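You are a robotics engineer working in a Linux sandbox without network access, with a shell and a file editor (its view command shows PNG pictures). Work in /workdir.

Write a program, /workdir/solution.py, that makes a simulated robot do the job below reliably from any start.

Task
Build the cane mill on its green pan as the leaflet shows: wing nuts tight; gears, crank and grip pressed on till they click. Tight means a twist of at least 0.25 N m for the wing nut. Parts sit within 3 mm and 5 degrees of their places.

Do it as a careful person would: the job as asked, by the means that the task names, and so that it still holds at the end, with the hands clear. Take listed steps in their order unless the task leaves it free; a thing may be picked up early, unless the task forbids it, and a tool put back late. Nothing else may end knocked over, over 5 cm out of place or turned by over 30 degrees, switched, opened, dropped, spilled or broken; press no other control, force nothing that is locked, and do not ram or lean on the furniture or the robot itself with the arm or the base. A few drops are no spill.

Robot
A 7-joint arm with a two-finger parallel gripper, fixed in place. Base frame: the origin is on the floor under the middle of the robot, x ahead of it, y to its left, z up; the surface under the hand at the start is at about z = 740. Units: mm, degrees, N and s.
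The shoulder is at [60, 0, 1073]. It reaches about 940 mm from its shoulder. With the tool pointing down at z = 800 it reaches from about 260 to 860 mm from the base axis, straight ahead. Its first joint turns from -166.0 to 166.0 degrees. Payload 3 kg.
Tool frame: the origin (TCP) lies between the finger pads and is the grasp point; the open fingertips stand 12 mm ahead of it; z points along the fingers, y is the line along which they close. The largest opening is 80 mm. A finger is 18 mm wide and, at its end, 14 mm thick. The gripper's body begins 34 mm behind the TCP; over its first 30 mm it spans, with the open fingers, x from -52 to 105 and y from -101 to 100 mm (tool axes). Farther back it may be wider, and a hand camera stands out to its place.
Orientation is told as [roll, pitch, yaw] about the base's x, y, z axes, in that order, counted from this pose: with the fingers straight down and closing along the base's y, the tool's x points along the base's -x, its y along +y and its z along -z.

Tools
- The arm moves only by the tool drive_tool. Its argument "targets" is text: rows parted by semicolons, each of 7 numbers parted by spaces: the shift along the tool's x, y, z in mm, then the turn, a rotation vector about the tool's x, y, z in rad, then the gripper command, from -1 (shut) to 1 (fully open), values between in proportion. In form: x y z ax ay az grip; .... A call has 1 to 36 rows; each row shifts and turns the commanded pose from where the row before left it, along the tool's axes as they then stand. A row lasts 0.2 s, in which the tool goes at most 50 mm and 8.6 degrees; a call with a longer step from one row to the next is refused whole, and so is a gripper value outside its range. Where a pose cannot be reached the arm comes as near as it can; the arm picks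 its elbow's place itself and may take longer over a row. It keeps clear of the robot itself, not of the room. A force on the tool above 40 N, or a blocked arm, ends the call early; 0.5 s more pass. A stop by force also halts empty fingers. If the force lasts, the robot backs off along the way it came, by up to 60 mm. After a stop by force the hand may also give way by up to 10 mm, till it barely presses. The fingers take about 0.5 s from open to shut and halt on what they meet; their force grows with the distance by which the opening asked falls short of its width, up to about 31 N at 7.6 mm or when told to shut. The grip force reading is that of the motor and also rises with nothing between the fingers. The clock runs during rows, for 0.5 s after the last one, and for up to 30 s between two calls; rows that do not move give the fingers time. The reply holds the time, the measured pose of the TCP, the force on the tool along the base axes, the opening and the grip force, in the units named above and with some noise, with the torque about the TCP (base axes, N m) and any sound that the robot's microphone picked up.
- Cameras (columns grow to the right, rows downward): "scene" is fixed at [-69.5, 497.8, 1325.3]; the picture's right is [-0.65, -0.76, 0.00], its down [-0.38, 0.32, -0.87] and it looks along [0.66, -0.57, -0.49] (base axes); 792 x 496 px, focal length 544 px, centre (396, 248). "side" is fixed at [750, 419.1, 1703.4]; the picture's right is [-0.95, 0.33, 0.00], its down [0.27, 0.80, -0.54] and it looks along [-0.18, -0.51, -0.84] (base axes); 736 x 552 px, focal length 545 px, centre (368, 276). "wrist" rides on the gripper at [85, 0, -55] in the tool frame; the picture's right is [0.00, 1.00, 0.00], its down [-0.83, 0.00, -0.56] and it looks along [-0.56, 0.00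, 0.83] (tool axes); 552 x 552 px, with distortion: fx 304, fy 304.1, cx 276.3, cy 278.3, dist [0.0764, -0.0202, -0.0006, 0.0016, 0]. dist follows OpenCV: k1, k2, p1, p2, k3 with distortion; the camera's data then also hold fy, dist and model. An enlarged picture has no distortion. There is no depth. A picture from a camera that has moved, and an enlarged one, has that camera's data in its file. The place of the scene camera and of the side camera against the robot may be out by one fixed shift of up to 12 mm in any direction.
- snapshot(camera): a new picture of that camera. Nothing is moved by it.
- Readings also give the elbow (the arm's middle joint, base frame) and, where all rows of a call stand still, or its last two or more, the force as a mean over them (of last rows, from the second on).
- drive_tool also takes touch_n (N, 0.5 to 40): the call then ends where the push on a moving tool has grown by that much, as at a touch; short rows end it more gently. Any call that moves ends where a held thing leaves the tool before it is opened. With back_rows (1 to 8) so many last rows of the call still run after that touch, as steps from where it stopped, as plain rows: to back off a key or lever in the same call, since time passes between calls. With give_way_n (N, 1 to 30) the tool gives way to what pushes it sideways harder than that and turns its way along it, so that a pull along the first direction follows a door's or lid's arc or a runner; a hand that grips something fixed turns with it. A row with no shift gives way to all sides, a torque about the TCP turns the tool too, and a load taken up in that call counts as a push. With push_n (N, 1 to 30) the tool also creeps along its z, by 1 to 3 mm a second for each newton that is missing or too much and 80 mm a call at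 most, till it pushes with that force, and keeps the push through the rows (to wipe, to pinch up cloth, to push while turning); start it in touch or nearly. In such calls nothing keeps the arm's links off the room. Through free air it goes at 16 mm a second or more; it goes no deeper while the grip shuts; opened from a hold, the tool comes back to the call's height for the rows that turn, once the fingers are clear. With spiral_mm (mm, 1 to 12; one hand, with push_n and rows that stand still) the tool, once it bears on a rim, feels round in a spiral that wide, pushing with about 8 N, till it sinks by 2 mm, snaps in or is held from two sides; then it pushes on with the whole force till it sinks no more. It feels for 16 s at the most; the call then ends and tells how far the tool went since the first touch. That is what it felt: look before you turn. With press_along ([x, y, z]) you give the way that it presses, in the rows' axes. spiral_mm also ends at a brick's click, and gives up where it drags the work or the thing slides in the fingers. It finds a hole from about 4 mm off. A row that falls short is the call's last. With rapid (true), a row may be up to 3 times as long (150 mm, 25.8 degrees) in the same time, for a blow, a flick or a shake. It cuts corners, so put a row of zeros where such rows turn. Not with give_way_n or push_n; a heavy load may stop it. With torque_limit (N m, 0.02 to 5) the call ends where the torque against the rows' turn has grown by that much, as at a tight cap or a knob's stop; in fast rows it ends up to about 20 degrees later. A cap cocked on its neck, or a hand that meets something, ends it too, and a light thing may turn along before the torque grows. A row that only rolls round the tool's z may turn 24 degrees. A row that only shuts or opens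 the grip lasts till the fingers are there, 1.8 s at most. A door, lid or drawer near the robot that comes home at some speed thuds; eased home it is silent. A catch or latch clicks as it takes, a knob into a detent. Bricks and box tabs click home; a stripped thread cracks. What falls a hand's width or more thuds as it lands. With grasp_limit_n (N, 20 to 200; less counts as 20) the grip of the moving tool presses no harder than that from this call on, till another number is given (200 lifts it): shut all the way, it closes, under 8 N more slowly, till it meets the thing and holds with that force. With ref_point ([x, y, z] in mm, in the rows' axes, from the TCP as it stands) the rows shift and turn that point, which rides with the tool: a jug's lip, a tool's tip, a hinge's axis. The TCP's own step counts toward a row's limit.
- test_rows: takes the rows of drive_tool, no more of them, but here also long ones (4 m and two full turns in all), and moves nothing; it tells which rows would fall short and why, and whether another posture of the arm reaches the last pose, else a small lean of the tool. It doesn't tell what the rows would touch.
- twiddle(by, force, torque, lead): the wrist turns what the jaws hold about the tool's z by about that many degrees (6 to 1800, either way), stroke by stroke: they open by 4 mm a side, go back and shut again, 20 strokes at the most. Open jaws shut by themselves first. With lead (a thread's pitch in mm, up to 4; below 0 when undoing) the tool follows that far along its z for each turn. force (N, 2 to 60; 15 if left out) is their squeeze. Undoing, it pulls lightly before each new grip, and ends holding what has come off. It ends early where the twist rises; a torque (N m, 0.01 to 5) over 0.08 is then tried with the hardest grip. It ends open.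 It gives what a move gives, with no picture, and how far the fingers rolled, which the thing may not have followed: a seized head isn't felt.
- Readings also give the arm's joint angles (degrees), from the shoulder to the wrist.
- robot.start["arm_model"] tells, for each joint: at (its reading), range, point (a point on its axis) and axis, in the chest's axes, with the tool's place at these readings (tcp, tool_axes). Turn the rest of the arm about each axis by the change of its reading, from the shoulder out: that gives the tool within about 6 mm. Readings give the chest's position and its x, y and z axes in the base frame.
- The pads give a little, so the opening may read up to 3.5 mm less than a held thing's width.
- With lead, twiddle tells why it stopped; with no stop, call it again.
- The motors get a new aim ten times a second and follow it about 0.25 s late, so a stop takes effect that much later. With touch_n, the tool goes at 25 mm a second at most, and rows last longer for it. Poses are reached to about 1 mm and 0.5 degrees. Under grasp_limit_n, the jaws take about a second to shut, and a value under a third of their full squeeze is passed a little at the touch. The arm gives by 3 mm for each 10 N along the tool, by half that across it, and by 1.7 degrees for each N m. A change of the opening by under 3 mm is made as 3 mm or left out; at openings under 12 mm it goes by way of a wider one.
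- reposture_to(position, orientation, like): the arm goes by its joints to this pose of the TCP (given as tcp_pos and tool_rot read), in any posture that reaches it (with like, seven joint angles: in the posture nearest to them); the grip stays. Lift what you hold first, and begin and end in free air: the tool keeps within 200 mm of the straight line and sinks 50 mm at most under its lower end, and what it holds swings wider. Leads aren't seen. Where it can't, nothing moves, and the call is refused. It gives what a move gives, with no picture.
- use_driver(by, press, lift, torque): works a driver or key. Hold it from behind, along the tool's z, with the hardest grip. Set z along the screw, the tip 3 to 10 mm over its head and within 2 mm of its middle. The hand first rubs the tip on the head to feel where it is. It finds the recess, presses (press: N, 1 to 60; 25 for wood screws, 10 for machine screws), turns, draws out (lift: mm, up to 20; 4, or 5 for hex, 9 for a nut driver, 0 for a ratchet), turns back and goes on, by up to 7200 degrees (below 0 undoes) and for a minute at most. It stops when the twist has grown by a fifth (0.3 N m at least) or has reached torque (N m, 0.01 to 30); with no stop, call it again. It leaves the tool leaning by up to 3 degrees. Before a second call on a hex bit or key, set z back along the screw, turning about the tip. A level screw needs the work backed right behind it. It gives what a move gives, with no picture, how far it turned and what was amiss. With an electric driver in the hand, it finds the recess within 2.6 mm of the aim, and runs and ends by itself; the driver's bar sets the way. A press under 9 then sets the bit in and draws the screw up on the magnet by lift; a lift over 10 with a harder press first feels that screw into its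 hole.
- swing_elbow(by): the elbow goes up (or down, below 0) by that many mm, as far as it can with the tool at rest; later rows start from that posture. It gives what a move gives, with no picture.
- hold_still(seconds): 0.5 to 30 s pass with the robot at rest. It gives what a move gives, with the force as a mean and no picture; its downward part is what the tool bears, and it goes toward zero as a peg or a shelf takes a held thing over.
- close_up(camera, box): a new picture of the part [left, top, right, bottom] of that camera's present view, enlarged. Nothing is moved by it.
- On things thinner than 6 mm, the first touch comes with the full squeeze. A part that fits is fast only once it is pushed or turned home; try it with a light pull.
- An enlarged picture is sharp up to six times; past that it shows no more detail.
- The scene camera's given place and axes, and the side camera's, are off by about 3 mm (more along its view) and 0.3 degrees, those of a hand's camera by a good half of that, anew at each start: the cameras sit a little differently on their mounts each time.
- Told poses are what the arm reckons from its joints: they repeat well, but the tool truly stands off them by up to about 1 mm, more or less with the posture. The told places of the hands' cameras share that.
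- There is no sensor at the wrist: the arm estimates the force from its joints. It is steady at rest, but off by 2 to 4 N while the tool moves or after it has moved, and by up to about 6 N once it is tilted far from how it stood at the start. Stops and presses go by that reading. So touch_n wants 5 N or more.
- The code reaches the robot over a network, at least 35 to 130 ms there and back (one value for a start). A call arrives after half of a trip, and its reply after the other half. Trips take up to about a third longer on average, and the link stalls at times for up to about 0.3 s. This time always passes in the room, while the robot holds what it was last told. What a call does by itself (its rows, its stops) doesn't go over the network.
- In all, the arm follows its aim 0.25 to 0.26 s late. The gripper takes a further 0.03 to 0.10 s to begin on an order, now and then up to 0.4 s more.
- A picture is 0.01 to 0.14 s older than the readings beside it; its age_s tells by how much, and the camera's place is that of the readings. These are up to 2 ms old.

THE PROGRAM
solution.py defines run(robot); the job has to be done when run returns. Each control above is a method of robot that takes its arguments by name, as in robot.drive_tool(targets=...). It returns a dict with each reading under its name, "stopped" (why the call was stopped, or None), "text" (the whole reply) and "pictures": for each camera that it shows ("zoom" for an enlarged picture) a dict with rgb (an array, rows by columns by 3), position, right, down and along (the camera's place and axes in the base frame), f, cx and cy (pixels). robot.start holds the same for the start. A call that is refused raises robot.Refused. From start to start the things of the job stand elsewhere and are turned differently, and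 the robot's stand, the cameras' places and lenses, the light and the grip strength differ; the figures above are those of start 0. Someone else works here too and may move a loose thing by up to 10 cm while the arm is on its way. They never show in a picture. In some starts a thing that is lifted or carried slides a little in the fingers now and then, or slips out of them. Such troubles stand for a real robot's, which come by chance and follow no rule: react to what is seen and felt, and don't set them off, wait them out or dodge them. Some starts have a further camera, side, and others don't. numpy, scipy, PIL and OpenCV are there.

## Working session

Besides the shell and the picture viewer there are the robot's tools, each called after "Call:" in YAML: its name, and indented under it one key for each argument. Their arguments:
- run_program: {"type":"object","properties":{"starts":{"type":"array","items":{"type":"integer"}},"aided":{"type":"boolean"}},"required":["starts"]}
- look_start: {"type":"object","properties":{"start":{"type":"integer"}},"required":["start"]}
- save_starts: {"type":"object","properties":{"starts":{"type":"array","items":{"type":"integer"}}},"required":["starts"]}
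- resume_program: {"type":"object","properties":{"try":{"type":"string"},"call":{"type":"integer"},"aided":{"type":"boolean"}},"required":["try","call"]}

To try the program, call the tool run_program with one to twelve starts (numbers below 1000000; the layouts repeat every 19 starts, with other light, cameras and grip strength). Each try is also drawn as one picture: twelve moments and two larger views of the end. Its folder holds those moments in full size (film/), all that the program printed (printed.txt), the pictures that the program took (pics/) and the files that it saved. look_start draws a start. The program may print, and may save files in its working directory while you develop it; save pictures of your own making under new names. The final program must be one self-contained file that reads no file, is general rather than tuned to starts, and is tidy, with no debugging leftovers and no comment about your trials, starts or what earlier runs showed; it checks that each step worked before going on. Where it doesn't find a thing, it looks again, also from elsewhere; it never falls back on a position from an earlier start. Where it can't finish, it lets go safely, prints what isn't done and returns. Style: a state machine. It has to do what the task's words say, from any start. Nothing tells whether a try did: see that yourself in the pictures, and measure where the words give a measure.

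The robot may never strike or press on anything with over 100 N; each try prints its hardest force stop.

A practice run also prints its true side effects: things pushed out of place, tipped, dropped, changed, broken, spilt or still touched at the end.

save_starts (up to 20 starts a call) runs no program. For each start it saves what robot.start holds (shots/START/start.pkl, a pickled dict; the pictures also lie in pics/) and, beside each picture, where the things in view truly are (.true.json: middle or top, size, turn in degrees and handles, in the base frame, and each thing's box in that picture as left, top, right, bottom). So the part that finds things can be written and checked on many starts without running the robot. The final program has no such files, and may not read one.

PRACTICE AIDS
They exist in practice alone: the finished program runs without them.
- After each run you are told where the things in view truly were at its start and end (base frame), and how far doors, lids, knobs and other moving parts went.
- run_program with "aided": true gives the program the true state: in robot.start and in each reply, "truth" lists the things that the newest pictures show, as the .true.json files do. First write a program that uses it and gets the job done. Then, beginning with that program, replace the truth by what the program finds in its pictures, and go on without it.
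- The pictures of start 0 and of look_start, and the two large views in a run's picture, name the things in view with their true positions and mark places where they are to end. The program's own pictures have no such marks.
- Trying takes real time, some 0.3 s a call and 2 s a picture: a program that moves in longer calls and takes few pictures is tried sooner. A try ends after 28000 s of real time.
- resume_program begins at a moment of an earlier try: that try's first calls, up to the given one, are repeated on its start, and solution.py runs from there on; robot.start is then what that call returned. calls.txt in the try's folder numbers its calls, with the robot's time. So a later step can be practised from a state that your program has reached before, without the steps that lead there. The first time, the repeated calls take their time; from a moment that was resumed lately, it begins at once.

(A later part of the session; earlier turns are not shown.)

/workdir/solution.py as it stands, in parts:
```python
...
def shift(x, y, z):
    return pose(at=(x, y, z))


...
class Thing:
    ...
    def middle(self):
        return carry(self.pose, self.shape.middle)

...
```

```bash
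cd /workdir && cat src/60_planning.py
```

```text
# ---------------------------------------------------------------- planning

STAND_OFF = 70.0
BACK_OFF = 45.0
LIFT = 35.0
HOVER = 22.0
TRAVEL_ROOM = 22.0
REGRASP = 3.0
FAR = 880.0
FIRM_BITE = 10.0
ROLL = 30.0
SHOVE = 50.0

SKEWS = sorted(itertools.product((0, 15, -15, 30, -30, 42, -42), (0, 7, -7, 14, -14, 21, -21, 28, -28)),
               key=lambda skew: np.abs(skew) @ (1, 1.5))
LEANS = np.array([tool_pose((0, 0, 0), yaw, pitch, roll)
                  for yaw in range(0, 360, 15) for pitch in (0, 15, -15, 30, -30) for roll in (0, 15, -15)])

# grasp is the tool's pose and slew the turn that the closing fingers give the thing, both in the thing's frame;
# span is the gap that the fingers need, width what is left of it, and drag a shift over the table instead of a lift,
# for which the fingers may stay loose around the thing or, with no span, be shut and nudge it.
Move = collections.namedtuple("Move", "cost grasp posture span width slew drag loose",
                              defaults=[np.eye(4), None, False])
Sweep = collections.namedtuple("Sweep", "index tools posture outcome")
TAKING = [lambda tools: raised(tools, LIFT), lambda tools: tools @ shift(0, 0, -STAND_OFF)]


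def tilts(tools):
    return np.degrees(np.arccos(np.clip(-tools[:, 2, 2], -1, 1)))


class Planner:
    """Chooses grasps, places and ways that the arm can reach and that keep the hand off everything."""

    def __init__(self, arm, scene):
        self.arm, self.scene, self.kinematics = arm, scene, arm.kinematics

    def hand_room(self, tools, widths, play, skip):
        """Clearance of the hand's body, and of its fingers, from the things, at each tool pose."""
        low, high = tools[:, :3, 3].min(0, initial=np.inf), tools[:, :3, 3].max(0, initial=-np.inf)
        points = self.scene.cloud(skip)
        return hand_clearance(tools, widths, play, points[np.all((points > low - 210) & (points < high + 210), 1)])

    def room(self, tools, postures, widths, play, skip):
        """Clearance of the arm and the hand's body, and of the fingers, at each tool pose."""
        body, fingers = self.hand_room(tools, widths, play, skip)
        body_height, finger_height = hand_height(tools, widths + play)
        joints, axes, _ = self.kinematics.forward(postures)
        balls = np.stack([joints[:, 5] - back * axes[:, 4] + aside * axes[:, 5] for back, aside, _ in FOREARM]
                         + [tools[:, :3, 3] - back * tools[:, :3, 2] for back in (170, 235)], 1)
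        links = balls[..., 2] - self.scene.floor
        coarse = self.scene.cloud(skip, False)
        if len(coarse):
            links = np.minimum(links, cKDTree(coarse).query(balls, distance_upper_bound=100)[0])
        links -= np.r_[FOREARM[:, 2], 60, 60]
        body = np.minimum.reduce([body, body_height - self.scene.floor, links.min(1)])
        return body, np.minimum(fingers, finger_height - self.scene.floor)

    def opening(self, tool, posture, width, skip):
        """How wide the fingers may open around a thing of this width."""
        fingers = self.room(tool[None], posture[None], np.array([width + 8]), 16, skip)[1][0]
        return min(OPEN, width + (20 if fingers > 1 else 9))

    def rate(self, tools, widths, skip, ways):
        """Cost and posture of gripping at each tool pose; ways are the straight moves made from there."""
        cost, postures = np.full(len(tools), np.inf), np.zeros((len(tools), 7))
        body, fingers = hand_height(tools, widths + 8)
        i = np.flatnonzero((body > self.scene.floor + 3) & (fingers > self.scene.floor + 0.7))
        if len(i):
            postures[i], cost[i] = self.kinematics.solve(tools[i])
        for way in ways:
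            i = np.flatnonzero(np.isfinite(cost))
            if len(i):
                cost[i] = np.maximum(cost[i], self.kinematics.follow(way(tools[i]), postures[i])[1])
        i = np.flatnonzero(np.isfinite(cost))
        if len(i):
            body, fingers = self.room(tools[i], postures[i], widths[i], 8, skip)
            cost[i] = np.where((body > 3) & (fingers > 0.7), 0.5 * cost[i] + np.maximum(0, 15 - body) / 8
                               + np.maximum(0, 6 - fingers) / 10, np.inf)
        return cost, postures

    def rate_places(self, thing, tools, widths, lift, memory):
        """Cost and posture of letting go at each tool pose; the rows go with the widths."""
        shape = tools.shape[:2]
        tools, widths = tools.reshape(-1, 4, 4), np.repeat(widths, shape[1])
        keys = [(np.round(t[:3] * (20, 20, 20, 1)).astype(int).tobytes(), w) for t, w in zip(tools, widths)]
        new = list({key: i for i, key in enumerate(keys) if key not in memory}.values())
        if new:
            ways = [lambda t: shift(0, 0, lift) @ t, lambda t: t @ shift(0, 0, -BACK_OFF)]
            memory.update(zip((keys[i] for i in new), zip(*self.rate(tools[new], widths[new], thing, ways))))
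        cost, postures = zip(*(memory[key] for key in keys))
        return np.reshape(cost, shape), np.reshape(postures, (*shape, 7))

    @staticmethod
    def twist(kind, T, tools):
        """The torque (N mm) of the thing's weight that would turn it between the pads; infinite if it would roll."""
        torque = kind.weight * np.cross(carry(T, kind.centre) - tools[:, :3, 3] - PAD_MIDDLE * tools[:, :3, 2], Z)
        return np.where(np.abs(torque @ T[:3, 2]) < 78, np.abs(np.sum(torque * tools[:, :3, 1], 1)), np.inf)

    def effort(self, kind, T, grasps, fussiness):
        """Reluctance to hold the thing at T with each grasp: for the hand's lean and the weight's leverage."""
        tools = T @ grasps
        cost = fussiness * (tilts(tools) / 45) ** 2 + self.twist(kind, T, tools) / 80 + 3 * np.abs(tools[:, 2, 1])
        return np.where(tilts(tools) < 100, cost, np.inf)

    @staticmethod
    def shunned(grasps, avoid):
        """Reluctance to use grasps that resemble those which have failed."""
        return sum((3 * np.exp(-np.linalg.norm((grasps - failed)[:, :3] * (2, 2, 2, 0.1), axis=(1, 2)))
                    for failed in avoid), np.zeros(len(grasps)))

    def best_move(self, thing, extra, settle, avoid, limit=np.inf):
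        """The cheapest grasp by which the thing can be taken and put somewhere.

        extra is the least further cost of each of its grasps; settle(grasps, widths) gives the cost of reach and room.
        """
        grasps, widths, reluctance = thing.kind.grasps
        least = reluctance + self.effort(thing.kind, thing.pose, grasps, 0.8) + extra + self.shunned(grasps, avoid)
        body, fingers = hand_height(thing.pose @ grasps, widths + 8)
        least[(body < self.scene.floor + 3) | (fingers < self.scene.floor + 0.7)] = np.inf
        order, best = np.argsort(least), None
        for first in range(0, len(order), 130):
            batch = order[first:first + 130]
            batch = batch[least[batch] + 0.3 < limit]
            if not len(batch):
                break
            take, postures = self.rate(thing.pose @ grasps[batch], widths[batch], thing, TAKING)
            for some in np.array_split(np.argsort(least[batch] + take), 6):
                some = some[least[batch[some]] + take[some] + 0.3 < limit]
                if len(some):
                    i = batch[some]
                    total = least[i] - extra[i] + take[some] + settle(grasps[i], widths[i])
                    k = total.argmin()
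                    if total[k] < limit:
                        limit = total[k]
                        best = Move(limit, grasps[i[k]], postures[some[k]], widths[i[k]], widths[i[k]])
        return best

    def fitting_effort(self, step, grasps):
        """Cost of fitting the step's part with each grasp, for each way up, before reach and room are counted."""
        off_axis = np.linalg.norm(grasps[:, :2, 3] + PAD_MIDDLE * grasps[:, :2, 2], axis=1) / 25 if step.shoulder else 0
        efforts = [self.effort(step.kind, self.scene.mill @ step.seat @ flip, grasps, step.fussiness)
                   for flip in step.kind.flips]
        return np.where(np.abs(grasps[:, 2, 1]) < 0.3, np.array(efforts) + off_axis, np.inf)

    def settle_in_mill(self, thing, step, grasps, widths, memory):
        """For each grasp the cost, the place and the posture of the best way to fit the thing."""
        kind, rows = step.kind, np.arange(len(grasps))
        efforts = self.fitting_effort(step, grasps)
        places = self.scene.mill @ step.seat @ step.spins @ np.array(kind.flips)[efforts.argmin(0), None]
        cost, postures = self.rate_places(thing, raised(places, step.drop) @ grasps[:, None], widths,
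                                          step.entry - step.drop + HOVER, memory)
        best = cost.argmin(1)
        return cost[rows, best] + efforts.min(0), places[rows, best], postures[rows, best]

    def table_effort(self, kind, T, grasps, widths):
        """Cost of holding the thing at T, just over a bare table, with each grasp."""
        body, fingers = hand_height(T @ grasps, widths + 8)
        return np.where((body > 1) & (fingers > 0.7), self.effort(kind, T, grasps, 0.8), np.inf)

    def stages(self, thing, step):
        """The poses in which the step's part can be let go on the table, each with the cost still to come
        and the tool pose of the next take."""
        kind = step.kind
        grasps, widths, reluctance = kind.grasps
        ways = [(i, raised(T, drop), lean / 40 + drop / 8) for i, rest in enumerate(step.rests)
                for outcome, T, lean in kind.landings if outcome is rest
                for drop in ((0, 15, 30) if i == 0 and lean >= 45 and kind.shape.radius < 40 else (0,))]
        rests, landings, risks = (np.array(column) for column in zip(*ways))
        for failed in step.letdowns:
            risks += 2 * (rests == rests[failed]) + 2 * (np.arange(len(ways)) == failed)
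        take = np.array([self.table_effort(kind, rest, grasps, widths) for rest in step.rests]) + reluctance
        put = np.array([self.table_effort(kind, raised(T, 2), grasps, widths) for T in landings])
        easy = self.fitting_effort(step, grasps).min(0) + reluctance < 8
        onward = np.full(len(grasps), np.inf)
        onward[easy] = self.settle_in_mill(thing, step, grasps[easy], widths[easy], {})[0]
        for _ in range(4):
            to_come = (take + onward).min(1)[rests] + REGRASP + risks
            onward = np.minimum(onward, (put + to_come[:, None]).min(0))
        takes = np.array(step.rests) @ grasps[(take + onward).argmin(1)]
        return landings, np.minimum(to_come, 50), takes[rests]

    def spot_cost(self, thing, spots):
        """How cramped, hard to reach or close to the table's edge each spot would be for the thing."""
        size = min(thing.shape.radius, 85)
        edge = np.array([self.scene.on_table(p) for p in spots])
        room = cKDTree(self.scene.cloud(thing, False)[:, :2]).query(spots[:, :2])[0] - size
        way = sum(np.linalg.norm((spots - end)[:, :2], axis=1) for end in (thing.middle, self.scene.mill[:3, 3]))
        return (np.maximum(0, 110 - room) / 20 + np.abs(np.linalg.norm(spots[:, :2], axis=1) - 520) / 100 + way / 350
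                + np.maximum(0, 160 - edge) / 50 + 100 * (edge < 40 + size)), room

    def free_spots(self, thing, count=4):
        """Easily reached spots on the table with room around them."""
        spots = np.array([(r * math.cos(a), r * math.sin(a), self.scene.floor) for r in range(400, 760, 30)
                          for a in np.radians(np.arange(-110, 111, 4))])
        cost, room = self.spot_cost(thing, spots)
        cost[room < 10] += 60
        chosen = []
        for _ in range(count):
            chosen.append(spots[cost.argmin()])
            cost[np.linalg.norm(spots - chosen[-1], axis=1) < 110] += 200
        return chosen

    def lies_free(self, thing, places):
        """Whether the thing would lie well inside the table's edge and clear of all else, at each place."""
        edge = np.array([min(map(self.scene.on_table, carry(T, thing.shape.box))) for T in places])
        return (edge > 25) & (self.thing_room(thing, places) > 8)

    def staging_effort(self, thing, step, grasps, widths):
        """Cost of going by each of the step's stages with each grasp, before reach and room are counted."""
        step.stages = step.stages or self.stages(thing, step)
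        return np.array([self.table_effort(thing.kind, raised(T, 2), grasps, widths) + to_come + step.detours
                         for T, to_come, _ in zip(*step.stages)])

    def settle_on_table(self, thing, step, spots, grasps, widths, memory):
        """For each grasp the cost, the place and the posture of the best way to lay the thing down."""
        efforts, rows = self.staging_effort(thing, step, grasps, widths), np.arange(len(grasps))
        landings, _, takes = (column[efforts.argmin(0), None] for column in step.stages)
        turns = np.array([pose(at=spot) @ turn(Z, yaw) for spot in spots for yaw in range(0, 360, 45)])
        places = turns @ landings
        cost, postures = self.rate_places(thing, raised(places, 3) @ grasps[:, None], widths, LIFT, memory)
        cost += np.minimum(self.rate_places(thing, raised(turns @ takes, 3), 0 * widths + 30, LIFT, memory)[0], 3)
        cost += np.repeat(np.arange(len(spots)), 8) * 0.3
        for row, stage in enumerate(efforts.argmin(0)):
            if stage not in memory:
                memory[stage] = self.lies_free(thing, places[row])
            cost[row, ~memory[stage]] = np.inf
        best = cost.argmin(1)
        return cost[rows, best] + efforts.min(0), places[rows, best], postures[rows, best]

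    def detour(self, thing, step, avoid, limit=np.inf):
        """The best move that lays the thing on a free spot, on its way into the mill."""
        grasps, widths, _ = thing.kind.grasps
        spots, memory = self.free_spots(thing), {}
        return self.best_move(thing, self.staging_effort(thing, step, grasps, widths).min(0),
                              lambda *holds: self.settle_on_table(thing, step, spots, *holds, memory)[0], avoid, limit)

    def transfer(self, thing, step, avoid):
        """The best next move for the thing, and whether it ends in the mill rather than on the table."""
        memory = {}
        move = self.best_move(thing, self.fitting_effort(step, thing.kind.grasps[0]).min(0),
                              lambda *holds: self.settle_in_mill(thing, step, *holds, memory)[0], avoid)
        if move and move.cost < REGRASP + 2:
            return move, True
        detour = self.detour(thing, step, avoid, move.cost if move else np.inf)
        return (detour, False) if detour else (move, True)

    def destination(self, step, in_mill):
        """The place and posture for the thing as it sits in the hand: in the mill, or else on the table."""
        thing = self.scene.held
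        holds = inverse(self.scene.in_hand)[None], np.array([self.arm.opening])
        if in_mill:
            cost, places, postures = self.settle_in_mill(thing, step, *holds, {})
< truncated lines 256-360 >
...d np.linalg.norm(across) > 0.99:
            rolls = np.array([pose(at=side * ROLL * across) for side in (1, -1)])
            roll = rolls[self.thing_room(thing, rolls @ thing.pose).argmax()]
            top = np.r_[carry(thing.pose, thing.kind.centre)[:2], thing.corners[:, 2].max() - 2] - roll[:3, 3] / 8
            if self.lies_free(thing, [roll @ thing.pose])[0]:
                lowest = np.sign(LEANS[:, 2, :3].round(6)) * (-6.5, -14, 0) + (0, 0, 12)
                yield roll, pose(at=top) @ LEANS @ np.array([pose(at=-corner) for corner in lowest])

    def shoves(self, thing):
        """Shifts that give the thing room, the best first, each with the tool poses behind it."""
        own = carry(thing.pose, thing.shape.skin(2.5))
        around = np.arange(-20 - thing.shape.radius, 20 + thing.shape.radius, 4)
        spots = np.array(list(itertools.product(around, around))) + thing.middle[:2]
        gaps, nearest = cKDTree(own[:, :2]).query(spots)
        beside = (gaps > 11) & (gaps < 22) & (cKDTree(self.scene.cloud(thing)[:, :2]).query(spots)[0] > 10)
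        spots, facing = spots[beside], unit(own[nearest, :2] - spots)[beside]
        ways = np.array([carry(turn(Z, a), X) for a in range(0, 360, 10)])
        halfway, ends = (np.array([pose(at=length * way) for way in ways]) for length in (SHOVE / 2, SHOVE))
        cost = self.spot_cost(thing, thing.middle + SHOVE * ways)[0] - self.thing_room(thing, ends @ thing.pose)
        useful = self.no_tighter(thing, halfway @ thing.pose) & self.lies_free(thing, ends @ thing.pose)
        standing = LEANS @ shift(0, 0, -12)
        standing[:, 2, 3] += self.scene.floor - hand_height(standing, np.full(len(LEANS), 8))[1]
        for k in np.argsort(cost):
            behind = spots[facing @ ways[k, :2] > 0.78]
            if useful[k] and len(behind):
                levers = np.abs((behind - thing.middle[:2]) @ (ways[k, 1], -ways[k, 0]))
                tools = np.vstack([shift(*spot, up) @ standing for spot in behind[levers.argsort()[:6]] for up in (3, 10)])
                tools = tools[np.minimum(*hand_clearance(tools, np.zeros(len(tools)), 0, own, 4)) > 2]
                body, fingers = hand_clearance(pose(at=15 * ways[k] + 4 * Z) @ tools, np.zeros(len(tools)), 0, own, 4)
                yield ends[k], tools[(body > 3) & (fingers == 0)]

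    def nudging_move(self, thing, avoid):
        """A move in which the shut fingers roll or shove the thing off what it lies against."""
        for nudge, tools in itertools.chain(self.rolls(thing), self.shoves(thing)):
            tools = tools[self.shunned(inverse(thing.pose) @ tools, avoid) < 1]
            for share in (0, 0.5, 1):
                passed = pose(at=share * nudge[:3, 3]) @ tools
                tools = tools[np.minimum(*self.hand_room(passed, np.zeros(len(tools)), 0, thing)) > 1.5]
            cost, postures = self.rate(tools, np.zeros(len(tools)), thing, TAKING + [lambda tools: nudge @ tools])
            if np.isfinite(cost).any():
                k = (cost + tilts(tools) / 45).argmin()
                return Move(cost[k], inverse(thing.pose) @ tools[k], postures[k], 0, 0, drag=nudge)
        return None

    def strokes(self, thing, rake, flat):
        """Ways of pushing the thing toward the robot over bare table with the rake's side, the best first.

        Each has the frames that the rake passes, in which it lies along x at flat, and the thing's pose after it.
        """
        scene, kept, found = self.scene, self.scene.things, []
        scene.things = [other for other in kept if other not in (thing, rake)]
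        tip, flank, _ = carry(flat, rake.shape.corners).max(0)
        for side, slant, curl in itertools.product((1, -1), range(20, 81, 10), (0, 4, 8)):
            start = shift(*thing.middle[:2], scene.floor + 3) @ turn(Z, heading(thing.middle) + side * slant)
            way = np.array([start @ np.linalg.matrix_power(shift(0, 20 * side, 0) @ turn(Z, curl * side), k)
                            for k in range(11)])
            depths = side * carry(inverse(start), thing.corners)[:, 1]
            frames = way @ shift(40 - tip, side * (depths.min() - flank - 10), 0)
            pushed, far = way @ inverse(start) @ thing.pose, np.linalg.norm(way[:, :2, 3], axis=1)
            free = (self.thing_room(rake, frames @ flat) > 8) & self.lies_free(thing, pushed) & (far > FAR - 100)
            count = np.minimum.accumulate(free).sum()
            if count and far[count - 1] < far[0] - 20:
                found.append((far[count - 1] + np.ptp(depths) / 2 - slant / 4, frames[:count], pushed[count - 1]))
        scene.things = kept
        return [stroke[1:] for stroke in sorted(found, key=lambda stroke: stroke[0])]

    def sweep(self, thing, rake, lying, grasps, widths):
        """The best stroke that the arm can make with one of the grasps on the rake, which lay at lying."""
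        frame = shift(*carry(lying, rake.shape.middle)[:2], self.scene.floor) @ turn(Z, heading(lying[:, 0]))
        holds = inverse(frame) @ lying @ grasps
        holds = np.where(holds[:, :1, 2:3] > 0, holds, turn(Z, 180) @ holds)
        for frames, outcome in self.strokes(thing, rake, inverse(frame) @ lying):
            cost, postures = self.rate(frames[0] @ holds, widths, rake, [lambda tools: raised(tools, STAND_OFF)])
            for i in np.argsort(cost)[:min(4, np.isfinite(cost).sum())]:
                tools = frames @ holds[i]
                passed, strain = self.kinematics.follow(tools, np.tile(postures[i], (len(tools), 1)), 2.4)
                body, fingers = self.room(tools, passed, np.full(len(tools), widths[i]), 0, rake)
                if np.all(np.isfinite(strain) & (body > 3) & (fingers > 0.7)):
                    return Sweep(i, list(tools), postures[i], outcome)
        return None

    def raking_move(self, thing, rake, avoid):
        """A move that takes the rake with a leaning hand, so that it can be swept behind the distant thing."""
        grasps, widths, _ = rake.kind.grasps
        tools = rake.pose @ grasps
        apt = ((np.abs(tilts(tools) - 40) < 20) & (np.abs(tools[:, 2, 1]) < 0.1) & (self.shunned(grasps, avoid) < 1)
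               & (grasps[:, 0, 2] * grasps[:, 0, 3] < -10))
        grasps, widths = grasps[apt], widths[apt]
        cost, postures = self.rate(tools[apt], widths, rake, TAKING)
        i = np.flatnonzero(np.isfinite(cost))
        sweep = len(i) and self.sweep(thing, rake, rake.pose, grasps[i], widths[i])
        if not sweep:
            return None
        k = i[sweep.index]
        return Move(cost[k], grasps[k], postures[k], widths[k], widths[k])

    # ---- ways through free air

    def thing_room(self, thing, poses):
        """Clearance of the thing from the others, at each pose."""
        shape, points, room = thing.shape, self.scene.cloud(thing), []
        for T in poses:
            near = points[np.linalg.norm(points - carry(T, shape.middle), axis=1) < shape.radius + 30]
            room.append(shape.distance(carry(inverse(T), near)).min(initial=30))
        return np.array(room)

    def passing_room(self, tools, postures):
        """Clearance of the arm, the hand and what it holds, at each tool pose."""
        scene = self.scene
        rooms = list(self.room(tools, postures, np.full(len(tools), self.arm.opening), 0, None))
        if scene.held:
            poses = tools @ scene.in_hand
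            heights = (poses[:, 2, :3] @ scene.held.shape.corners.T).min(1) + poses[:, 2, 3] - scene.floor
            rooms += [self.thing_room(scene.held, poses), heights]
        return np.min(rooms, 0)

    def tightest(self, stops):
        """By how much a way keeps the wanted room (less near its ends), and the leg and posture where it is least."""
        postures = [self.arm.posture] + [posture for _, posture in stops]
        legs = [self.kinematics.track(leg, 1.6) for leg in zip(postures, postures[1:])]
        track = np.vstack(legs)
        tools = self.kinematics.forward(track)[2]
        room, wanted = self.passing_room(tools, track), np.full(len(tools), TRAVEL_ROOM)
        for end in (0, -1):
            away = np.linalg.norm(tools[:, :3, 3] - tools[end, :3, 3], axis=1)
            wanted = np.minimum(wanted, room[end] - 0.25 * abs(room[end]) - 1 + 0.12 * away)
        worst = (room - wanted).argmin()
        leg = np.searchsorted(np.cumsum([len(leg) for leg in legs]), worst, "right")
        return (room - wanted)[worst], leg, (tools[worst], track[worst])

    def bent(self, stops, bends):
        """The way with its tightest passage moved up and toward the robot, by the best of the bends."""
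        _, leg, (tool, posture) = self.tightest(stops)
        ways = [stops[:leg] + self.lifted(tool, posture, tool[2, 3] + up, inward) + stops[leg:] for up, inward in bends]
        return max(ways, key=lambda way: self.tightest(way)[0])

    def lifted(self, tool, posture, level, inward):
        """The pose raised to the level and drawn toward the robot, farther if it is out of reach."""
        toward = unit(tool[:3, 3] * (-1, -1, 0))
        poses = np.array([pose(at=toward * (inward + more) + Z * max(0, level - tool[2, 3])) @ tool
                          for more in (0, 30, 60, 120, 200)])
        postures, strain = self.kinematics.follow(poses, np.tile(posture, (len(poses), 1)), 2.4)
        usable = np.flatnonzero(np.isfinite(strain))
        return [(poses[usable[0]], postures[usable[0]])] if len(usable) else []

    def low_ways(self, goal, posture):
        """Ways that keep a carried thing close over the table, and raise it only beside the goal."""
        here = self.arm.tool, self.arm.posture
        offsets = np.array([carry(turn(Z, a), (r, 0, 0)) for r in (110, 160, 210, 270) for a in range(0, 360, 20)])
        feet = goal[:3, 3] + offsets
        cost = (np.linalg.norm((feet - here[0][:3, 3])[:, :2], axis=1) + 2.5 * np.linalg.norm(offsets, axis=1)
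                + 3 * np.maximum(0, np.abs(np.linalg.norm(feet[:, :2], axis=1) - 480) - 90))
        tops = np.array([pose(at=offset) @ goal for offset in offsets[np.argsort(cost)[:36]]])
        top_postures, strain = self.kinematics.follow(tops, np.tile(posture, (len(tops), 1)))
        for level in here[0][2, 3] + np.array([0, 30, 70]):
            start = self.lifted(*here, level, 0) if level > here[0][2, 3] else []
            if level > goal[2, 3] - 60:
                over = self.lifted(goal, posture, level, 0) if level > goal[2, 3] + 10 else []
                yield start + over + [(goal, posture)]
            else:
                lows = raised(tops, level - goal[2, 3])
                low_postures, low_strain = self.kinematics.follow(lows, top_postures)
                clear = np.isfinite(strain + low_strain) & (self.passing_room(lows, low_postures) > TRAVEL_ROOM)
                for i in np.flatnonzero(clear)[:8:3]:
                    yield start + [(lows[i], low_postures[i]), (tops[i], top_postures[i]), (goal, posture)]

    def high_ways(self, goal, posture):
        """Ways that rise, cross over and come down, the lowest first."""
        here = self.arm.tool, self.arm.posture
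        low, high = sorted((here[0][2, 3], goal[2, 3]))
        top = max(high, self.scene.floor + 200)
        for level, inward in [(low, 0), (low + 50, 0), (high, 0), (high + 50, 0), (top + 50, 0), (top + 110, 0),
                              (top + 110, 120), (top + 190, 0), (top + 260, 120)]:
            yield [stop for end in (here, (goal, posture)) if level > end[0][2, 3] + 10 or inward
                   for stop in self.lifted(*end, level, inward)] + [(goal, posture)]

    def route(self, goal, posture):
        """The stops of the lowest way to the goal that keeps clear, or of the clearest one."""
        choices = [(self.low_ways, ((0, 70), (0, 140), (40, 0), (30, 210)))] * bool(self.scene.held)
        for ways, bends in choices + [(self.high_ways, ((60, 0), (130, 0), (60, 120), (0, -80)))]:
            tried = []
            for stops in ways(goal, posture):
                tried.append((self.tightest(stops)[0], stops))
                if tried[-1][0] >= 0:
                    return stops
            for _, stops in sorted(tried, key=lambda way: -way[0])[:3]:
                for _ in range(3):
                    stops = self.bent(stops, bends)
                    tried.append((self.tightest(stops)[0], stops))
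                    if tried[-1][0] >= 0:
                        return stops
        log("  no clear route", max(t[0] for t in tried))
        return max(tried, key=lambda way: way[0])[1]

    def travel(self, goal, near, all_clear=lambda: True):
        """Moves through free air to the goal, in a posture near the given one; tells whether it got there.

        The last leg is only made if all_clear says so.
        """
        postures, strain = self.kinematics.follow(goal, near[None])
        if np.isinf(strain[0]):
            postures, strain = self.kinematics.solve(goal)
        if np.isinf(strain[0]):
            return False
        *stops, last = self.route(goal, postures[0])
        return all(self.arm.repose(*stop) for stop in stops) and all_clear() and self.arm.repose(*last)

    def viewpoint(self, targets, distance, toward=-Z, unlike=(), skip=None):
        """A tool pose and posture from which the camera sees the targets, looking nearly toward a direction."""
        turns = np.array([tool_pose((0, 0, 0), yaw, pitch, roll) for yaw in range(0, 360, 30)
                          for pitch in (-20, -5, 10, 22, 34) for roll in (-22, 0, 22)])
        looks = (turns @ self.arm.mount)[:, :3, 2]
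        tools = np.tile(turns, (3, 1, 1))
        further = np.repeat([0, 70, 150], len(turns))
        looks = np.tile(looks, (3, 1))
        eyes = targets.mean(0) - looks * (distance + further)[:, None]
        tools[:, :3, 3] = eyes - (tools @ self.arm.mount)[:, :3, 3]
        cost = np.degrees(np.arccos(np.clip(looks @ unit(toward), -1, 1))) / 20 + further / 70
        for look in unlike:
            cost += 4 * np.maximum(0, 1 - np.degrees(np.arccos(np.clip(looks @ look, -1, 1))) / 40)
        postures, strain = self.kinematics.solve(tools)
        cost += strain + np.abs(postures - self.arm.posture).max(1) / 2
        order = [i for i in np.argsort(cost)[:60] if np.isfinite(cost[i])]
        if not order:
            return None
        room = np.minimum(*self.room(tools[order], postures[order], np.full(len(order), OPEN), 0, None))
        order = np.array(order)[room > TRAVEL_ROOM][:20]
        for i in order:
            hidden = np.zeros(len(targets), bool)
            for thing in self.scene.things:
                if thing is not skip:
                    back = inverse(thing.pose)
                    hidden |= thing.shape.hides(carry(back, targets), carry(back, eyes[i]))
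            cost[i] += 6 * hidden.mean()
        best = min(order, key=lambda i: cost[i], default=None)
        return None if best is None else (tools[best], postures[best])
```

```bash
cd /workdir && cat src/80_build.py
```

```text
# ---------------------------------------------------------------- the job

OUTLOOKS = (0, -44, 44, -22, 22, -88, 88, -66, 66, -10, 10)
MOST_TRIES = 18
ERRAND_TRIES = 6
MOST_STROKES = 24
MOST_SEARCHES = 3
MOST_FAULTS = 5
MOST_SECONDS = 3600
GIVE = 0.3
PITCH = 1.5
TIGHT = 0.7
IN_LINE = 0.8


class Build:
    """The job as a state machine: each state is a method that returns the next one."""

    def __init__(self, robot):
        self.arm, self.scene = Arm(robot), Scene()
        self.planner = Planner(self.arm, self.scene)
        self.eyes = Eyes(self.arm, self.scene, self.planner)
        self.steps, self.avoid, self.outlooks = leaflet_steps(), [], list(OUTLOOKS)
        self.step = self.errand = self.quarry = self.thing = self.move = self.origin = self.place = self.in_mill = None
        self.misses, self.stalls, self.fast, self.jolted = 0, 0, False, False

    def run(self, state=None):
        state, faults = state or self.find_mill, 0
        while state:
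            log("STATE", state.__name__, self.step.kind.name if self.step else "")
            checkpoint(self, state)
            try:
                state = state()
            except (self.arm.robot.Refused, ArithmeticError, LookupError, ValueError, cv2.error) as fault:
                log("  FAULT", __import__("traceback").format_exc())
                print(f"Trouble in {state.__name__}: {fault}")
                faults += 1
                state = self.take_stock if faults < MOST_FAULTS else self.give_up if faults == MOST_FAULTS else None

    @property
    def to_do(self):
        return [step for step in self.steps if not step.thing]

    def holds(self):
        return self.arm.opening > 2.5 and "left the tool" not in (self.arm.stopped or "")

    def holding(self, place):
        """The tool pose that brings the held part to a place."""
        return place @ inverse(self.scene.in_hand)

    def offset(self, thing, step):
        """How far the thing is beside and above its seat, and how much it leans."""
        T = inverse(self.scene.mill @ step.seat) @ thing.pose
        T = max((T @ flip for flip in thing.kind.flips), key=lambda T: T[2, 2])
        return np.linalg.norm(T[:2, 3]), T[2, 3], angle(T[:3, 2], Z)

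    def let_go(self):
        """Opens the fingers as far as there is room, and backs the hand away."""
        arm, thing = self.arm, self.thing
        arm.grip(self.planner.opening(arm.tool, arm.posture, arm.opening + 1, thing))
        self.scene.held = None
        arm.line(arm.aim @ shift(0, 0, -BACK_OFF), 80)

    # ---- getting to know the table

    def find_mill(self):
        while self.outlooks:
            if self.eyes.station(self.outlooks.pop(0), 380, 470, 12) and self.eyes.find_base():
                return self.survey
        return self.give_up

    def survey(self):
        eyes, ahead = self.eyes, heading(self.scene.mill[:, 1])
        for azimuth in (0, -20, 20):
            if eyes.station(ahead + azimuth, 380, 450, -15) and eyes.find_leaflet(ahead):
                break
        eyes.search(KINDS)
        log("missing", [k.name for k in self.scene.missing()])
        if not any(eyes.calibrate() > FOUND for _ in range(2)):
            return self.look_anew
        log("calibrated", unscrew(self.arm.correction) * (1, 1, 1, 573, 573, 573), self.scene.mill[:3, 3])
        return self.begin_step

    def look_anew(self):
        """The views of the base do not agree: rises, forgets what was seen, and seeks the mill from elsewhere."""
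        if not self.eyes.station(heading(self.scene.mill[:, 1]), 380, 470, 12):
            return self.give_up
        self.scene.clear()
        self.arm.correction = np.eye(4)
        return self.find_mill

    def begin_step(self):
        """Takes up the next step, unless a later step's part has to be moved before the mill shuts it in."""
        if self.jolted:
            return self.review
        if not self.to_do:
            return self.finish
        self.step, self.errand, self.avoid = self.to_do[0], None, []
        for thing, step in self.planner.shut_in(self.to_do).items():
            if step.kind is not self.step.kind and step.tries < ERRAND_TRIES:
                self.step, self.errand = step, thing
                return self.choose
        return self.locate_seat

    def locate_seat(self):
        """Looks at the shaft, and at the gear to mesh with, if the step's part has such."""
        step, scene = self.step, self.scene
        if step.kind is STEEL_GEAR:
            brass = scene.of(BRASS_GEAR)[0]
            self.eyes.inspect(brass, IN_MILL)
            twist = wrap(heading((inverse(scene.mill) @ brass.pose)[:, 0]), 360 / TEETH)
            step.seat[:3, :3] = turn(Z, -twist / 2)[:3, :3]
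        if step.shaft:
            carrier, tip = step.shaft[0].thing, step.shaft[1]
            self.eyes.inspect(carrier, IN_MILL)
            log("  shaft", carry(inverse(scene.mill) @ carrier.pose, tip)[:2] - step.seat[:2, 3])
            step.seat[:2, 3] = carry(inverse(scene.mill) @ carrier.pose, tip)[:2]
        return self.choose

    def search(self):
        """Finds the things that were lost from sight; the step's part may have fallen into its place."""
        scene, step = self.scene, self.step
        seat = scene.mill @ step.seat
        if any(kind is step.kind and np.linalg.norm((spot - seat[:3, 3])[:2]) < 60 for kind, spot in scene.lost):
            thing = Thing(step.kind, raised(seat, step.stop))
            if not self.errand and self.eyes.inspect(thing, IN_MILL) and thing.clear:
                scene.things.append(thing)
                self.thing, self.place, self.misses = thing, seat, 0
                return self.check
        print("Looking again for: " + (", ".join(kind.name for kind, _ in scene.lost) or step.kind.name))
        self.eyes.search([step.kind] + [kind for kind, _ in scene.lost])
        log("missing", [k.name for k in self.scene.missing()])
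        step.searches += not scene.loose(step.kind)
        if step.searches == MOST_SEARCHES:
            step.tries = MOST_TRIES
        return self.begin_step if self.errand or self.jolted else self.choose

    def review(self):
        """After a fall or a knock, makes sure that the parts which only stand in the mill are still there."""
        self.jolted = False
        covered = any(thing.fitted for thing in self.scene.of(BRIDGE))
        for step in self.steps:
            if step.thing and (step.kind is STRAINER or not covered):
                if not self.eyes.inspect(step.thing, IN_MILL):
                    self.scene.forget(step.thing)
                    step.thing = None
        return self.begin_step

    # ---- taking a part

    def choose(self):
        """Picks a part for the step, sees how it lies now, and plans how to take it."""
        step, scene = self.step, self.scene
        step.tries, self.quarry = step.tries + 1, None
        if self.arm.reply["clock"] > MOST_SECONDS:
            return self.give_up
        if step.tries > (ERRAND_TRIES if self.errand else MOST_TRIES):
            return self.begin_step if self.errand else self.give_up
        if scene.lost or not scene.loose(step.kind):
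            return self.search
        things = sorted(scene.loose(step.kind), key=lambda t: abs(np.linalg.norm(t.middle[:2]) - 480))
        for self.thing in [self.errand] if self.errand else things:
            seen = self.eyes.inspect(self.thing)
            self.eyes.scan()
            if not scene.lost and (self.avoid or not seen or not self.thing.clear):
                if not self.eyes.scrutinise(self.thing) and not seen:
                    scene.forget(self.thing)
            if scene.lost:
                return self.search
            self.move, self.in_mill = ((self.planner.detour(self.thing, step, self.avoid), False) if self.errand
                                       else self.planner.transfer(self.thing, step, self.avoid))
            if self.move:
                log("  move", self.move.cost, self.in_mill, "grasp at", self.move.grasp[:3, 3], "w", self.move.width, "tilt", tilts((self.thing.pose @ self.move.grasp)[None]), "at", self.thing.middle)
                return self.approach
        return self.improvise

    def improvise(self):
        """The part cannot be taken squarely: plans a rough move, or to rake it in, move a neighbour or nudge it."""
        scene, thing = self.scene, self.thing
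        self.move, self.in_mill = self.planner.rescue(thing, self.avoid), False
        if self.move:
            log("  rescue", "grasp at", self.move.grasp[:3, 3], "span", self.move.span, "tilt", tilts((thing.pose @ self.move.grasp)[None]), "drag", None if self.move.drag is None else self.move.drag[:3, 3], self.move.loose)
            return self.approach
        bars = [bar for bar in scene.loose(BRIDGE) + scene.of(RACK) if bar is not thing]
        rake = bars[0] if bars and np.linalg.norm(thing.middle[:2]) > FAR else None
        self.move = rake and self.eyes.inspect(rake) and self.planner.raking_move(thing, rake, self.avoid)
        if self.move:
            log("  rake", rake.kind.name, "grasp at", self.move.grasp[:3, 3], "tilt", tilts((rake.pose @ self.move.grasp)[None]))
            self.thing, self.quarry = rake, thing
            return self.approach
        others = [(step, other) for step in self.to_do for other in scene.loose(step.kind)
                  if other is not thing and step.tries < ERRAND_TRIES]
        gaps = [100 * step.tries if other is rake else
                thing.shape.distance(carry(inverse(thing.pose), other.marks)).min() + 30 * step.tries
                for step, other in others]
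        if min(gaps, default=np.inf) < 160:
            (self.step, self.errand), self.avoid = others[np.argmin(gaps)], []
            return self.choose
        self.move = scene.support(thing.middle) == scene.floor and self.planner.nudging_move(thing, self.avoid)
        if self.move:
            log("  shove", "from", self.move.grasp[:3, 3], "tilt", tilts((thing.pose @ self.move.grasp)[None]), "by", self.move.drag[:3, 3])
            return self.approach
        self.avoid = []
        return self.begin_step

    def approach(self):
        """Brings the hand before the part and makes sure that it still lies there."""
        arm, thing, move = self.arm, self.thing, self.move
        planned = thing.pose
        take = planned @ move.grasp
        if not self.planner.travel(take @ shift(0, 0, -STAND_OFF), move.posture):
            self.avoid.append(move.grasp)
            return self.choose
        arm.grip(self.planner.opening(take, move.posture, move.span, thing) if move.span else 0)
        if not self.eyes.confirm(thing):
            self.avoid.append(move.grasp)
            return self.choose
        if not thing.kind.fold:
            thing.pose = thing.pose @ turn(Z, heading((inverse(thing.pose) @ planned)[:, 0]))
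        distance, degrees = gap(take, thing.pose @ move.grasp)
        if distance > 5 or degrees > 8:
            return self.choose
        return self.grasp if move.span else self.nudge

    def nudge(self):
        """Sets the shut fingers down on or behind the part, and moves it along slowly."""
        arm, thing, move = self.arm, self.thing, self.move
        start = thing.pose @ move.grasp
        arm.line(raised(start, 3), 20, touch_n=9)
        if not arm.stopped and arm.line(start, 5, touch_n=12):
            log("  nudging", arm.stopped, arm.force, (arm.tool - start)[:3, 3])
            arm.line(move.drag @ raised(arm.aim, -1), 20, touch_n=15)
            thing.pose = pose(at=(arm.tool - start)[:3, 3] * (0.5, 0.5, 0)) @ thing.pose
        log("  shoved", arm.stopped, arm.force, (arm.tool - start)[:3, 3])
        self.avoid.append(move.grasp)
        arm.line(arm.aim @ shift(0, 0, -STAND_OFF), 60)
        return self.choose

    def grasp(self):
        arm, thing, move = self.arm, self.thing, self.move
        take = thing.pose @ move.grasp
        arm.line(take @ shift(0, 0, -45), 100)
        arm.line(take @ shift(0, 0, -5), 25, touch_n=9)
        for _ in range(2):
            if gap(arm.tool, take)[0] > 1.5:
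                arm.line(take, 8, touch_n=9)
        log("  at grasp", arm.stopped, unscrew(inverse(take) @ arm.tool)[:3], arm.force)
        if gap(arm.tool, take)[0] < 3:
            arm.grip(move.span + 1 if move.loose else 0)
            log("  width", arm.opening, move.width, arm.reply["grip_force"], arm.force)
            if move.width - 5.5 < arm.opening < move.span + 3:
                thing.pose = thing.pose @ move.slew
                self.scene.held, self.scene.in_hand = thing, inverse(arm.tool) @ thing.pose
                self.origin = thing.pose, arm.posture
                return self.lift if move.drag is None else self.drag
        self.avoid.append(move.grasp)
        arm.grip(self.planner.opening(arm.tool, arm.posture, move.span, thing))
        arm.line(arm.aim @ shift(0, 0, -STAND_OFF), 80)
        return self.choose

    def drag(self):
        arm = self.arm
        arm.line(self.move.drag @ raised(arm.aim, 1), 25, touch_n=15)
        log("  dragged", arm.stopped, arm.force)
        return self.leave

    def lift(self):
        arm, step = self.arm, self.step
        beside, above, _ = self.offset(self.thing, step)
        lifted = arm.line(raised(arm.aim, LIFT + (max(0, step.entry - above) if beside < 6 else 0)), 25, touch_n=18)
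        if not self.holds():
            return self.recover
        if not lifted and arm.stopped:
            self.avoid.append(self.move.grasp)
            self.let_go()
            return self.choose
        if self.eyes.check_held() < CLEARLY + 0.05 and step.detours < 2:
            self.in_mill = False
        self.misses = self.stalls = 0
        return self.rake if self.quarry else self.carry

    def rake(self):
        """Pushes the distant part toward the robot with the side of the bar in the hand."""
        arm, bar, quarry = self.arm, self.thing, self.quarry
        sweep = self.planner.sweep(quarry, bar, self.origin[0], inverse(self.scene.in_hand)[None], np.r_[arm.opening])
        if sweep and self.planner.travel(raised(sweep.tools[0], STAND_OFF), sweep.posture) and self.holds():
            if arm.line(sweep.tools[0], 25, touch_n=8):
                arm.drive(sweep.tools, touch_n=15)
                quarry.pose = sweep.outcome
            log("  raked", arm.stopped, arm.force, len(sweep.tools), sweep.outcome[:3, 3])
            arm.line(raised(arm.aim, STAND_OFF), 60)
        if not self.holds():
            return self.recover
        self.eyes.check_held()
        return self.carry

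    def recover(self):
        """The part has left the fingers: lets it come to rest, and marks where to look for it."""
        arm, scene, thing = self.arm, self.scene, self.thing
        thing.pose, scene.held = arm.tool @ scene.in_hand, None
        log("  LOST", arm.stopped, arm.opening, thing.middle)
        print(f"The {thing.kind.name} slipped from the fingers.")
        self.jolted = scene.near_mill(thing.middle)
        scene.forget(thing)
        arm.stay(10)
        arm.line(arm.aim @ shift(0, 0, -BACK_OFF), 80)
        return self.search

    # ---- bringing it to its place

    def carry(self):
        """Carries the part to above its seat or, if it cannot be fitted as it is held, to a free spot or back."""
        step = self.step
        found = self.in_mill and self.stalls < 2 and self.planner.destination(step, True)
        self.in_mill = bool(found)
        found = found or not self.quarry and self.stalls < 4 and self.planner.destination(step, False)
        found = found or self.stalls < 6 and self.origin
        if not found:
            self.place = raised(self.thing.pose, self.scene.floor - self.thing.corners[:, 2].min())
            return self.set_down
        self.place, posture = found
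        above = raised(self.place, HOVER)
        if self.in_mill:
            above = pose(at=self.scene.mill[:3, 0] * step.aside + step.entry * Z) @ above
        may_swing = angle(self.thing.pose[:3, 2], above[:3, 2]) > 30
        arrived = self.planner.travel(self.holding(above), posture, lambda: not may_swing or self.eyes.held_as_before())
        log("  carried", arrived, self.in_mill, "tilt", tilts(self.arm.tool[None]), self.arm.opening, self.arm.stopped)
        if not self.holds():
            return self.recover
        if not arrived:
            self.stalls += 1
            self.eyes.check_held()
            return self.carry
        return self.align if self.in_mill else self.set_down

    def set_down(self):
        """Lays the part on the table, to take it anew."""
        arm, scene, thing = self.arm, self.scene, self.thing
        self.eyes.check_held()
        clear = carry(self.place, thing.shape.corners)[:, 2].min() - scene.floor
        arm.line(self.holding(raised(self.place, 12 - min(clear, 0))), 60)
        arm.line(self.holding(raised(self.place, -clear - 3 if clear < 5 else 1)), 15, touch_n=6)
        log("  set down", str(arm.stopped)[:18], carry(arm.tool @ scene.in_hand, thing.shape.corners)[:, 2].min() - scene.floor, arm.force)
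        return self.leave

    def leave(self):
        """Lets go of the part on the table."""
        scene, thing = self.scene, self.thing
        if not self.holds():
            return self.recover
        thing.pose = raised(thing.kind.settled(self.arm.tool @ scene.in_hand), scene.floor)
        self.let_go()
        self.step.detours += 1
        self.avoid = []
        return self.watch

    def watch(self):
        """Sees how the part has come to rest, and shuns a way of laying it down that has not worked."""
        scene, step, thing = self.scene, self.step, self.thing
        spot, lean = thing.middle, angle(thing.pose[:3, 2], Z)
        if not self.eyes.inspect(thing):
            scene.forget(thing)
            self.eyes.search([thing.kind])
        as_meant = any(np.linalg.norm(t.middle - spot) < 130 and abs(angle(t.pose[:3, 2], Z) - lean) < 20
                       for t in scene.loose(thing.kind))
        log("  watched", as_meant, step.stage, lean, [angle(t.pose[:3, 2], Z) for t in scene.loose(thing.kind)])
        if step.stage is not None and not as_meant:
            step.letdowns.append(step.stage)
            step.stages = None
        step.stage = None
        return self.begin_step if self.errand else self.choose

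    def align(self):
        """Measures the part in the fingers and sets it right over its seat."""
        arm, step = self.arm, self.step
        before = self.scene.in_hand
        self.eyes.check_held()
        if not self.holds():
            return self.recover
        distance, degrees = gap(self.holding(self.place), self.place @ inverse(before))
        if distance > 4 or degrees > 5:
            arm.line(self.holding(raised(self.place, step.entry + HOVER)), 60)
            return self.carry
        arm.sounds = ""
        arm.line(self.holding(raised(self.place, step.entry + HOVER - 4)), 40)
        arm.line(self.holding(raised(self.place, step.entry + 5)), 40)
        arm.stay()
        log("  hover", arm.force, unscrew(inverse(arm.aim) @ arm.tool)[:3])
        return self.insert

    def insert(self):
        """Lowers the part until it bears on its seat."""
        arm, step, thing = self.arm, self.step, self.thing
        thing.pose = arm.tool @ self.scene.in_hand
        goal = step.drop or step.stop - 5
        arm.line(raised(arm.aim, goal - self.offset(thing, step)[1]), 20, touch_n=10)
        if not self.holds():
            return self.recover
        self.eyes.check_held()
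        log("  inserted", str(arm.stopped)[:18], *self.offset(thing, step), arm.force, arm.torque, arm.sounds.split())
        if self.offset(thing, step)[1] > step.stop + step.drop + 2.5:
            return self.free_part
        return self.press if step.shoulder and not arm.clicked else self.release

    def free_part(self):
        """The part has stopped short: tries again, feeling for the way in or turning a gear, then takes it anew."""
        arm, step = self.arm, self.step
        self.misses += 1
        above = self.offset(self.thing, step)[1]
        on_teeth = step.kind is STEEL_GEAR and above < 13
        if on_teeth:
            step.seat = step.seat @ turn(Z, 120 / TEETH)
        elif self.misses in (2, 4):
            arm.stay(8, push_n=10, spiral_mm=4, press_along=(-arm.aim[2, :3]).tolist())
            log("  spiral", arm.stopped)
            return self.insert if self.holds() else self.recover
        arm.line(raised(arm.aim, step.entry + HOVER - above), 40)
        if not self.holds():
            return self.recover
        self.in_mill = self.misses < 5
        return self.align if self.in_mill and not on_teeth else self.carry

    def press(self):
        """Presses the part on, ever harder, until it clicks, and eases off."""
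        arm = self.arm
        for force in (18, 23, 27, 30):
            if not arm.clicked:
                arm.stay(8, push_n=force, press_along=(-arm.aim[2, :3]).tolist())
                log("  pressed", force, str(arm.stopped)[:40], arm.clicked, arm.force, (arm.tool @ self.scene.in_hand)[2, 3] - self.place[2, 3])
        arm.line(raised(arm.aim, GIVE * max(0, arm.force[2])), 15)
        log("  eased", arm.force)
        return self.release

    def release(self):
        """Lets go of the part in the mill."""
        arm, step = self.arm, self.step
        self.let_go()
        self.fast = bool(step.shoulder) and arm.clicked
        self.thing.pose = raised(self.place, 0 if self.fast else step.stop)
        self.misses = 0
        return self.check

    def check(self):
        """Sees whether the part sits in its place, and whether it is still to be fastened."""
        step, thing = self.step, self.thing
        seen = step.kind is not STRAINER and self.eyes.confirm(thing, IN_MILL) or self.eyes.inspect(thing, IN_MILL)
        beside, above, lean = self.offset(thing, step)
        log("  check", seen, beside, above, lean, self.fast)
        if not self.fast:
            if not seen:
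                self.scene.forget(thing)
                return self.search
            if beside > 3.5 or above > step.stop + 3.5 or lean > 5:
                return self.choose
            if step.kind is NUT or step.shoulder:
                self.misses += 1
                return self.choose if self.misses > 2 else self.tamp if step.shoulder else self.thread
        thing.fitted, step.thing, self.fast = True, thing, False
        return self.true_up if step.kind is GRIP else self.begin_step

    # ---- fastening it

    def reach_over(self, point, yaws, opening):
        """Takes the hand, pointing down, to above a point in the mill; gives its pose at the point, or None."""
        tools = np.array([tool_pose(point, yaw) for yaw in yaws])
        cost, postures = self.planner.rate(tools, np.full(len(tools), opening - 8), self.thing,
                                           [lambda t: shift(0, 0, BACK_OFF) @ t])
        best = cost.argmin()
        if np.isfinite(cost[best]) and self.planner.travel(raised(tools[best], BACK_OFF + 10), postures[best]):
            self.arm.grip(opening)
            return tools[best]
        return None

    def tamp(self):
        """Pushes the part home with the fingertips."""
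        arm, (opening, height) = self.arm, self.step.shoulder
        point = self.thing.pose[:3, 3] * (1, 1, 0) + (self.place[2, 3] + height + 12) * Z
        tool = self.reach_over(point, heading(self.scene.mill[:, 0]) + np.arange(0, 360, 30), opening)
        if tool is not None:
            arm.sounds = ""
            arm.line(raised(tool, 10), 80)
            arm.line(raised(tool, -13), 8, touch_n=36)
            self.fast = arm.clicked
            log("  tamped", arm.stopped, self.fast, arm.force, arm.tool[2, 3] - tool[2, 3])
            arm.line(raised(tool, BACK_OFF), 80)
        return self.check

    def thread(self):
        """Turns the nut down stroke by stroke, looking at it after each, until it is tight on the bridge."""
        arm, nut = self.arm, self.thing
        tool = self.reach_over(nut.pose[:3, 3] + 15 * Z, heading(nut.pose[:, 0]) + np.array([0, 180]), 58)
        if tool is None:
            return self.give_up
        self.eyes.confirm(nut, IN_MILL)
        for _ in range(MOST_STROKES):
            back = wrap(heading(arm.tool[:, 0]) - heading(nut.pose[:, 0]), 180)
            wrist = math.degrees(arm.posture[6]) + back
            arm.roll(back - 180 * math.floor((wrist + 195) / 180) + 0.01, 23)
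            arm.line(tool_pose(nut.pose[:3, 3] + 15 * Z, heading(-arm.tool[:, 0])), 50)
            arm.grip(0)
            before, stroke = arm.tool, min(300, 108 - math.degrees(arm.posture[6]))
            arm.roll(stroke, 12, PITCH * stroke / 360, torque_limit=TIGHT)
            tight = "torque" in (arm.stopped or "")
            turned = heading(arm.tool[:, 0]) - heading(before[:, 0])
            arm.grip(58)
            guess = about(nut.pose[:3, 3], turn(Z, turned)) @ raised(nut.pose, arm.tool[2, 3] - before[2, 3])
            guesses = [guess @ turn(Z, slip) for slip in (0, 15, 30, 45, 70)]
            picture = arm.photo(carry(guess, nut.shape.corners))
            nut.pose = self.eyes.best_fit(nut, guesses, picture, ON_THREAD, (3, 1.5, 1))[0]
            log("  stroke", stroke, tight, self.eyes.best_fit(nut, guesses, picture, ON_THREAD, (3, 1.5, 1))[1], self.offset(nut, self.step)[1])
            self.fast = tight and self.offset(nut, self.step)[1] < 2
            if self.fast:
                break
        arm.line(raised(arm.aim, BACK_OFF), 100)
        return self.check

    def true_up(self):
        """Turns the crank into line with the mill by pinching its grip, going beyond to make up for the play."""
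        arm, grip, mill, aim = self.arm, self.thing, self.scene.mill, None
        for _ in range(5):
            x, y, z = carry(inverse(mill), grip.pose[:3, 3])
            log("  true", x, y, aim)
            if not IN_LINE < abs(y) < 30:
                break
            aim = -np.sign(y) if aim is None or aim * y > 0 else np.clip(aim - y, -5, 5)
            tool = self.reach_over(carry(mill, (x, aim, z + 50)), heading(mill[:, 0]) + np.array([0, 180]), OPEN)
            if tool is None:
                break
            if arm.line(tool, 25, touch_n=9):
                arm.grip(0)
                arm.grip(OPEN)
            arm.line(raised(tool, BACK_OFF), 80)
            grip.pose = pose(at=-y * mill[:3, 1]) @ grip.pose
            if not self.eyes.confirm(grip, IN_MILL):
                break
        return self.begin_step

    # ---- ending

    def take_stock(self):
        """Goes on after a refused call or a failed reckoning."""
        if self.scene.held:
            self.stalls += 1
            return self.carry
        self.arm.line(raised(self.arm.aim, BACK_OFF), 40, touch_n=10)
        return self.begin_step if self.step else self.survey if self.scene.of(BASE) else self.find_mill

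    def finish(self):
        self.eyes.station(heading(self.scene.mill[:, 1]), 380, 470, 12)
        self.arm.grip(OPEN)
        print("Not done: " + ", ".join(step.kind.name for step in self.to_do) if self.to_do else "Done.")

    def give_up(self):
        """Lays down what the hand holds, and ends."""
        arm = self.arm
        if self.scene.held:
            thing = self.scene.held
            thing.pose = arm.tool @ self.scene.in_hand
            arm.line(raised(arm.aim, self.scene.floor - thing.corners[:, 2].min()), 25, touch_n=6)
            self.let_go()
        if self.scene.of(BASE):
            return self.finish
        print("Not done: the mill's base was not found.")
        return None
```

```bash
cd /workdir && python3 - <<'EOF'
p='src/60_planning.py'
s=open(p).read()
a="""                levers = np.abs((behind - thing.middle[:2]) @ (ways[k, 1], -ways[k, 0]))
                tools = np.vstack([shift(*spot, up) @ standing for spot in behind[levers.argsort()[:6]] for up in (3, 10)])
"""
b="""                central = behind[np.abs((behind - thing.middle[:2]) @ (ways[k, 1], -ways[k, 0])).argsort()[:6]]
                tools = np.vstack([shift(*spot, up) @ standing for spot in central for up in (3, 10)])
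"""
assert s.count(a)==1
open(p,'w').write(s.replace(a,b))
EOF
python3 final.py && cp solution.py tmp/final_v3.py && tail -5 solution.py && grep -n "log(\|checkpoint\|truth\|open(" solution.py
```

```text
2759 lines
        return None


def run(robot):
    Build(robot).run()
696:    r, g, b = np.log(cv2.GaussianBlur(rgb.astype(np.float32), (0, 0), 1.0) + 4).transpose(2, 0, 1)
2160:        light = np.log(cv2.remap(picture.tones[..., 0], pixels, None, cv2.INTER_LINEAR) + 10)
```

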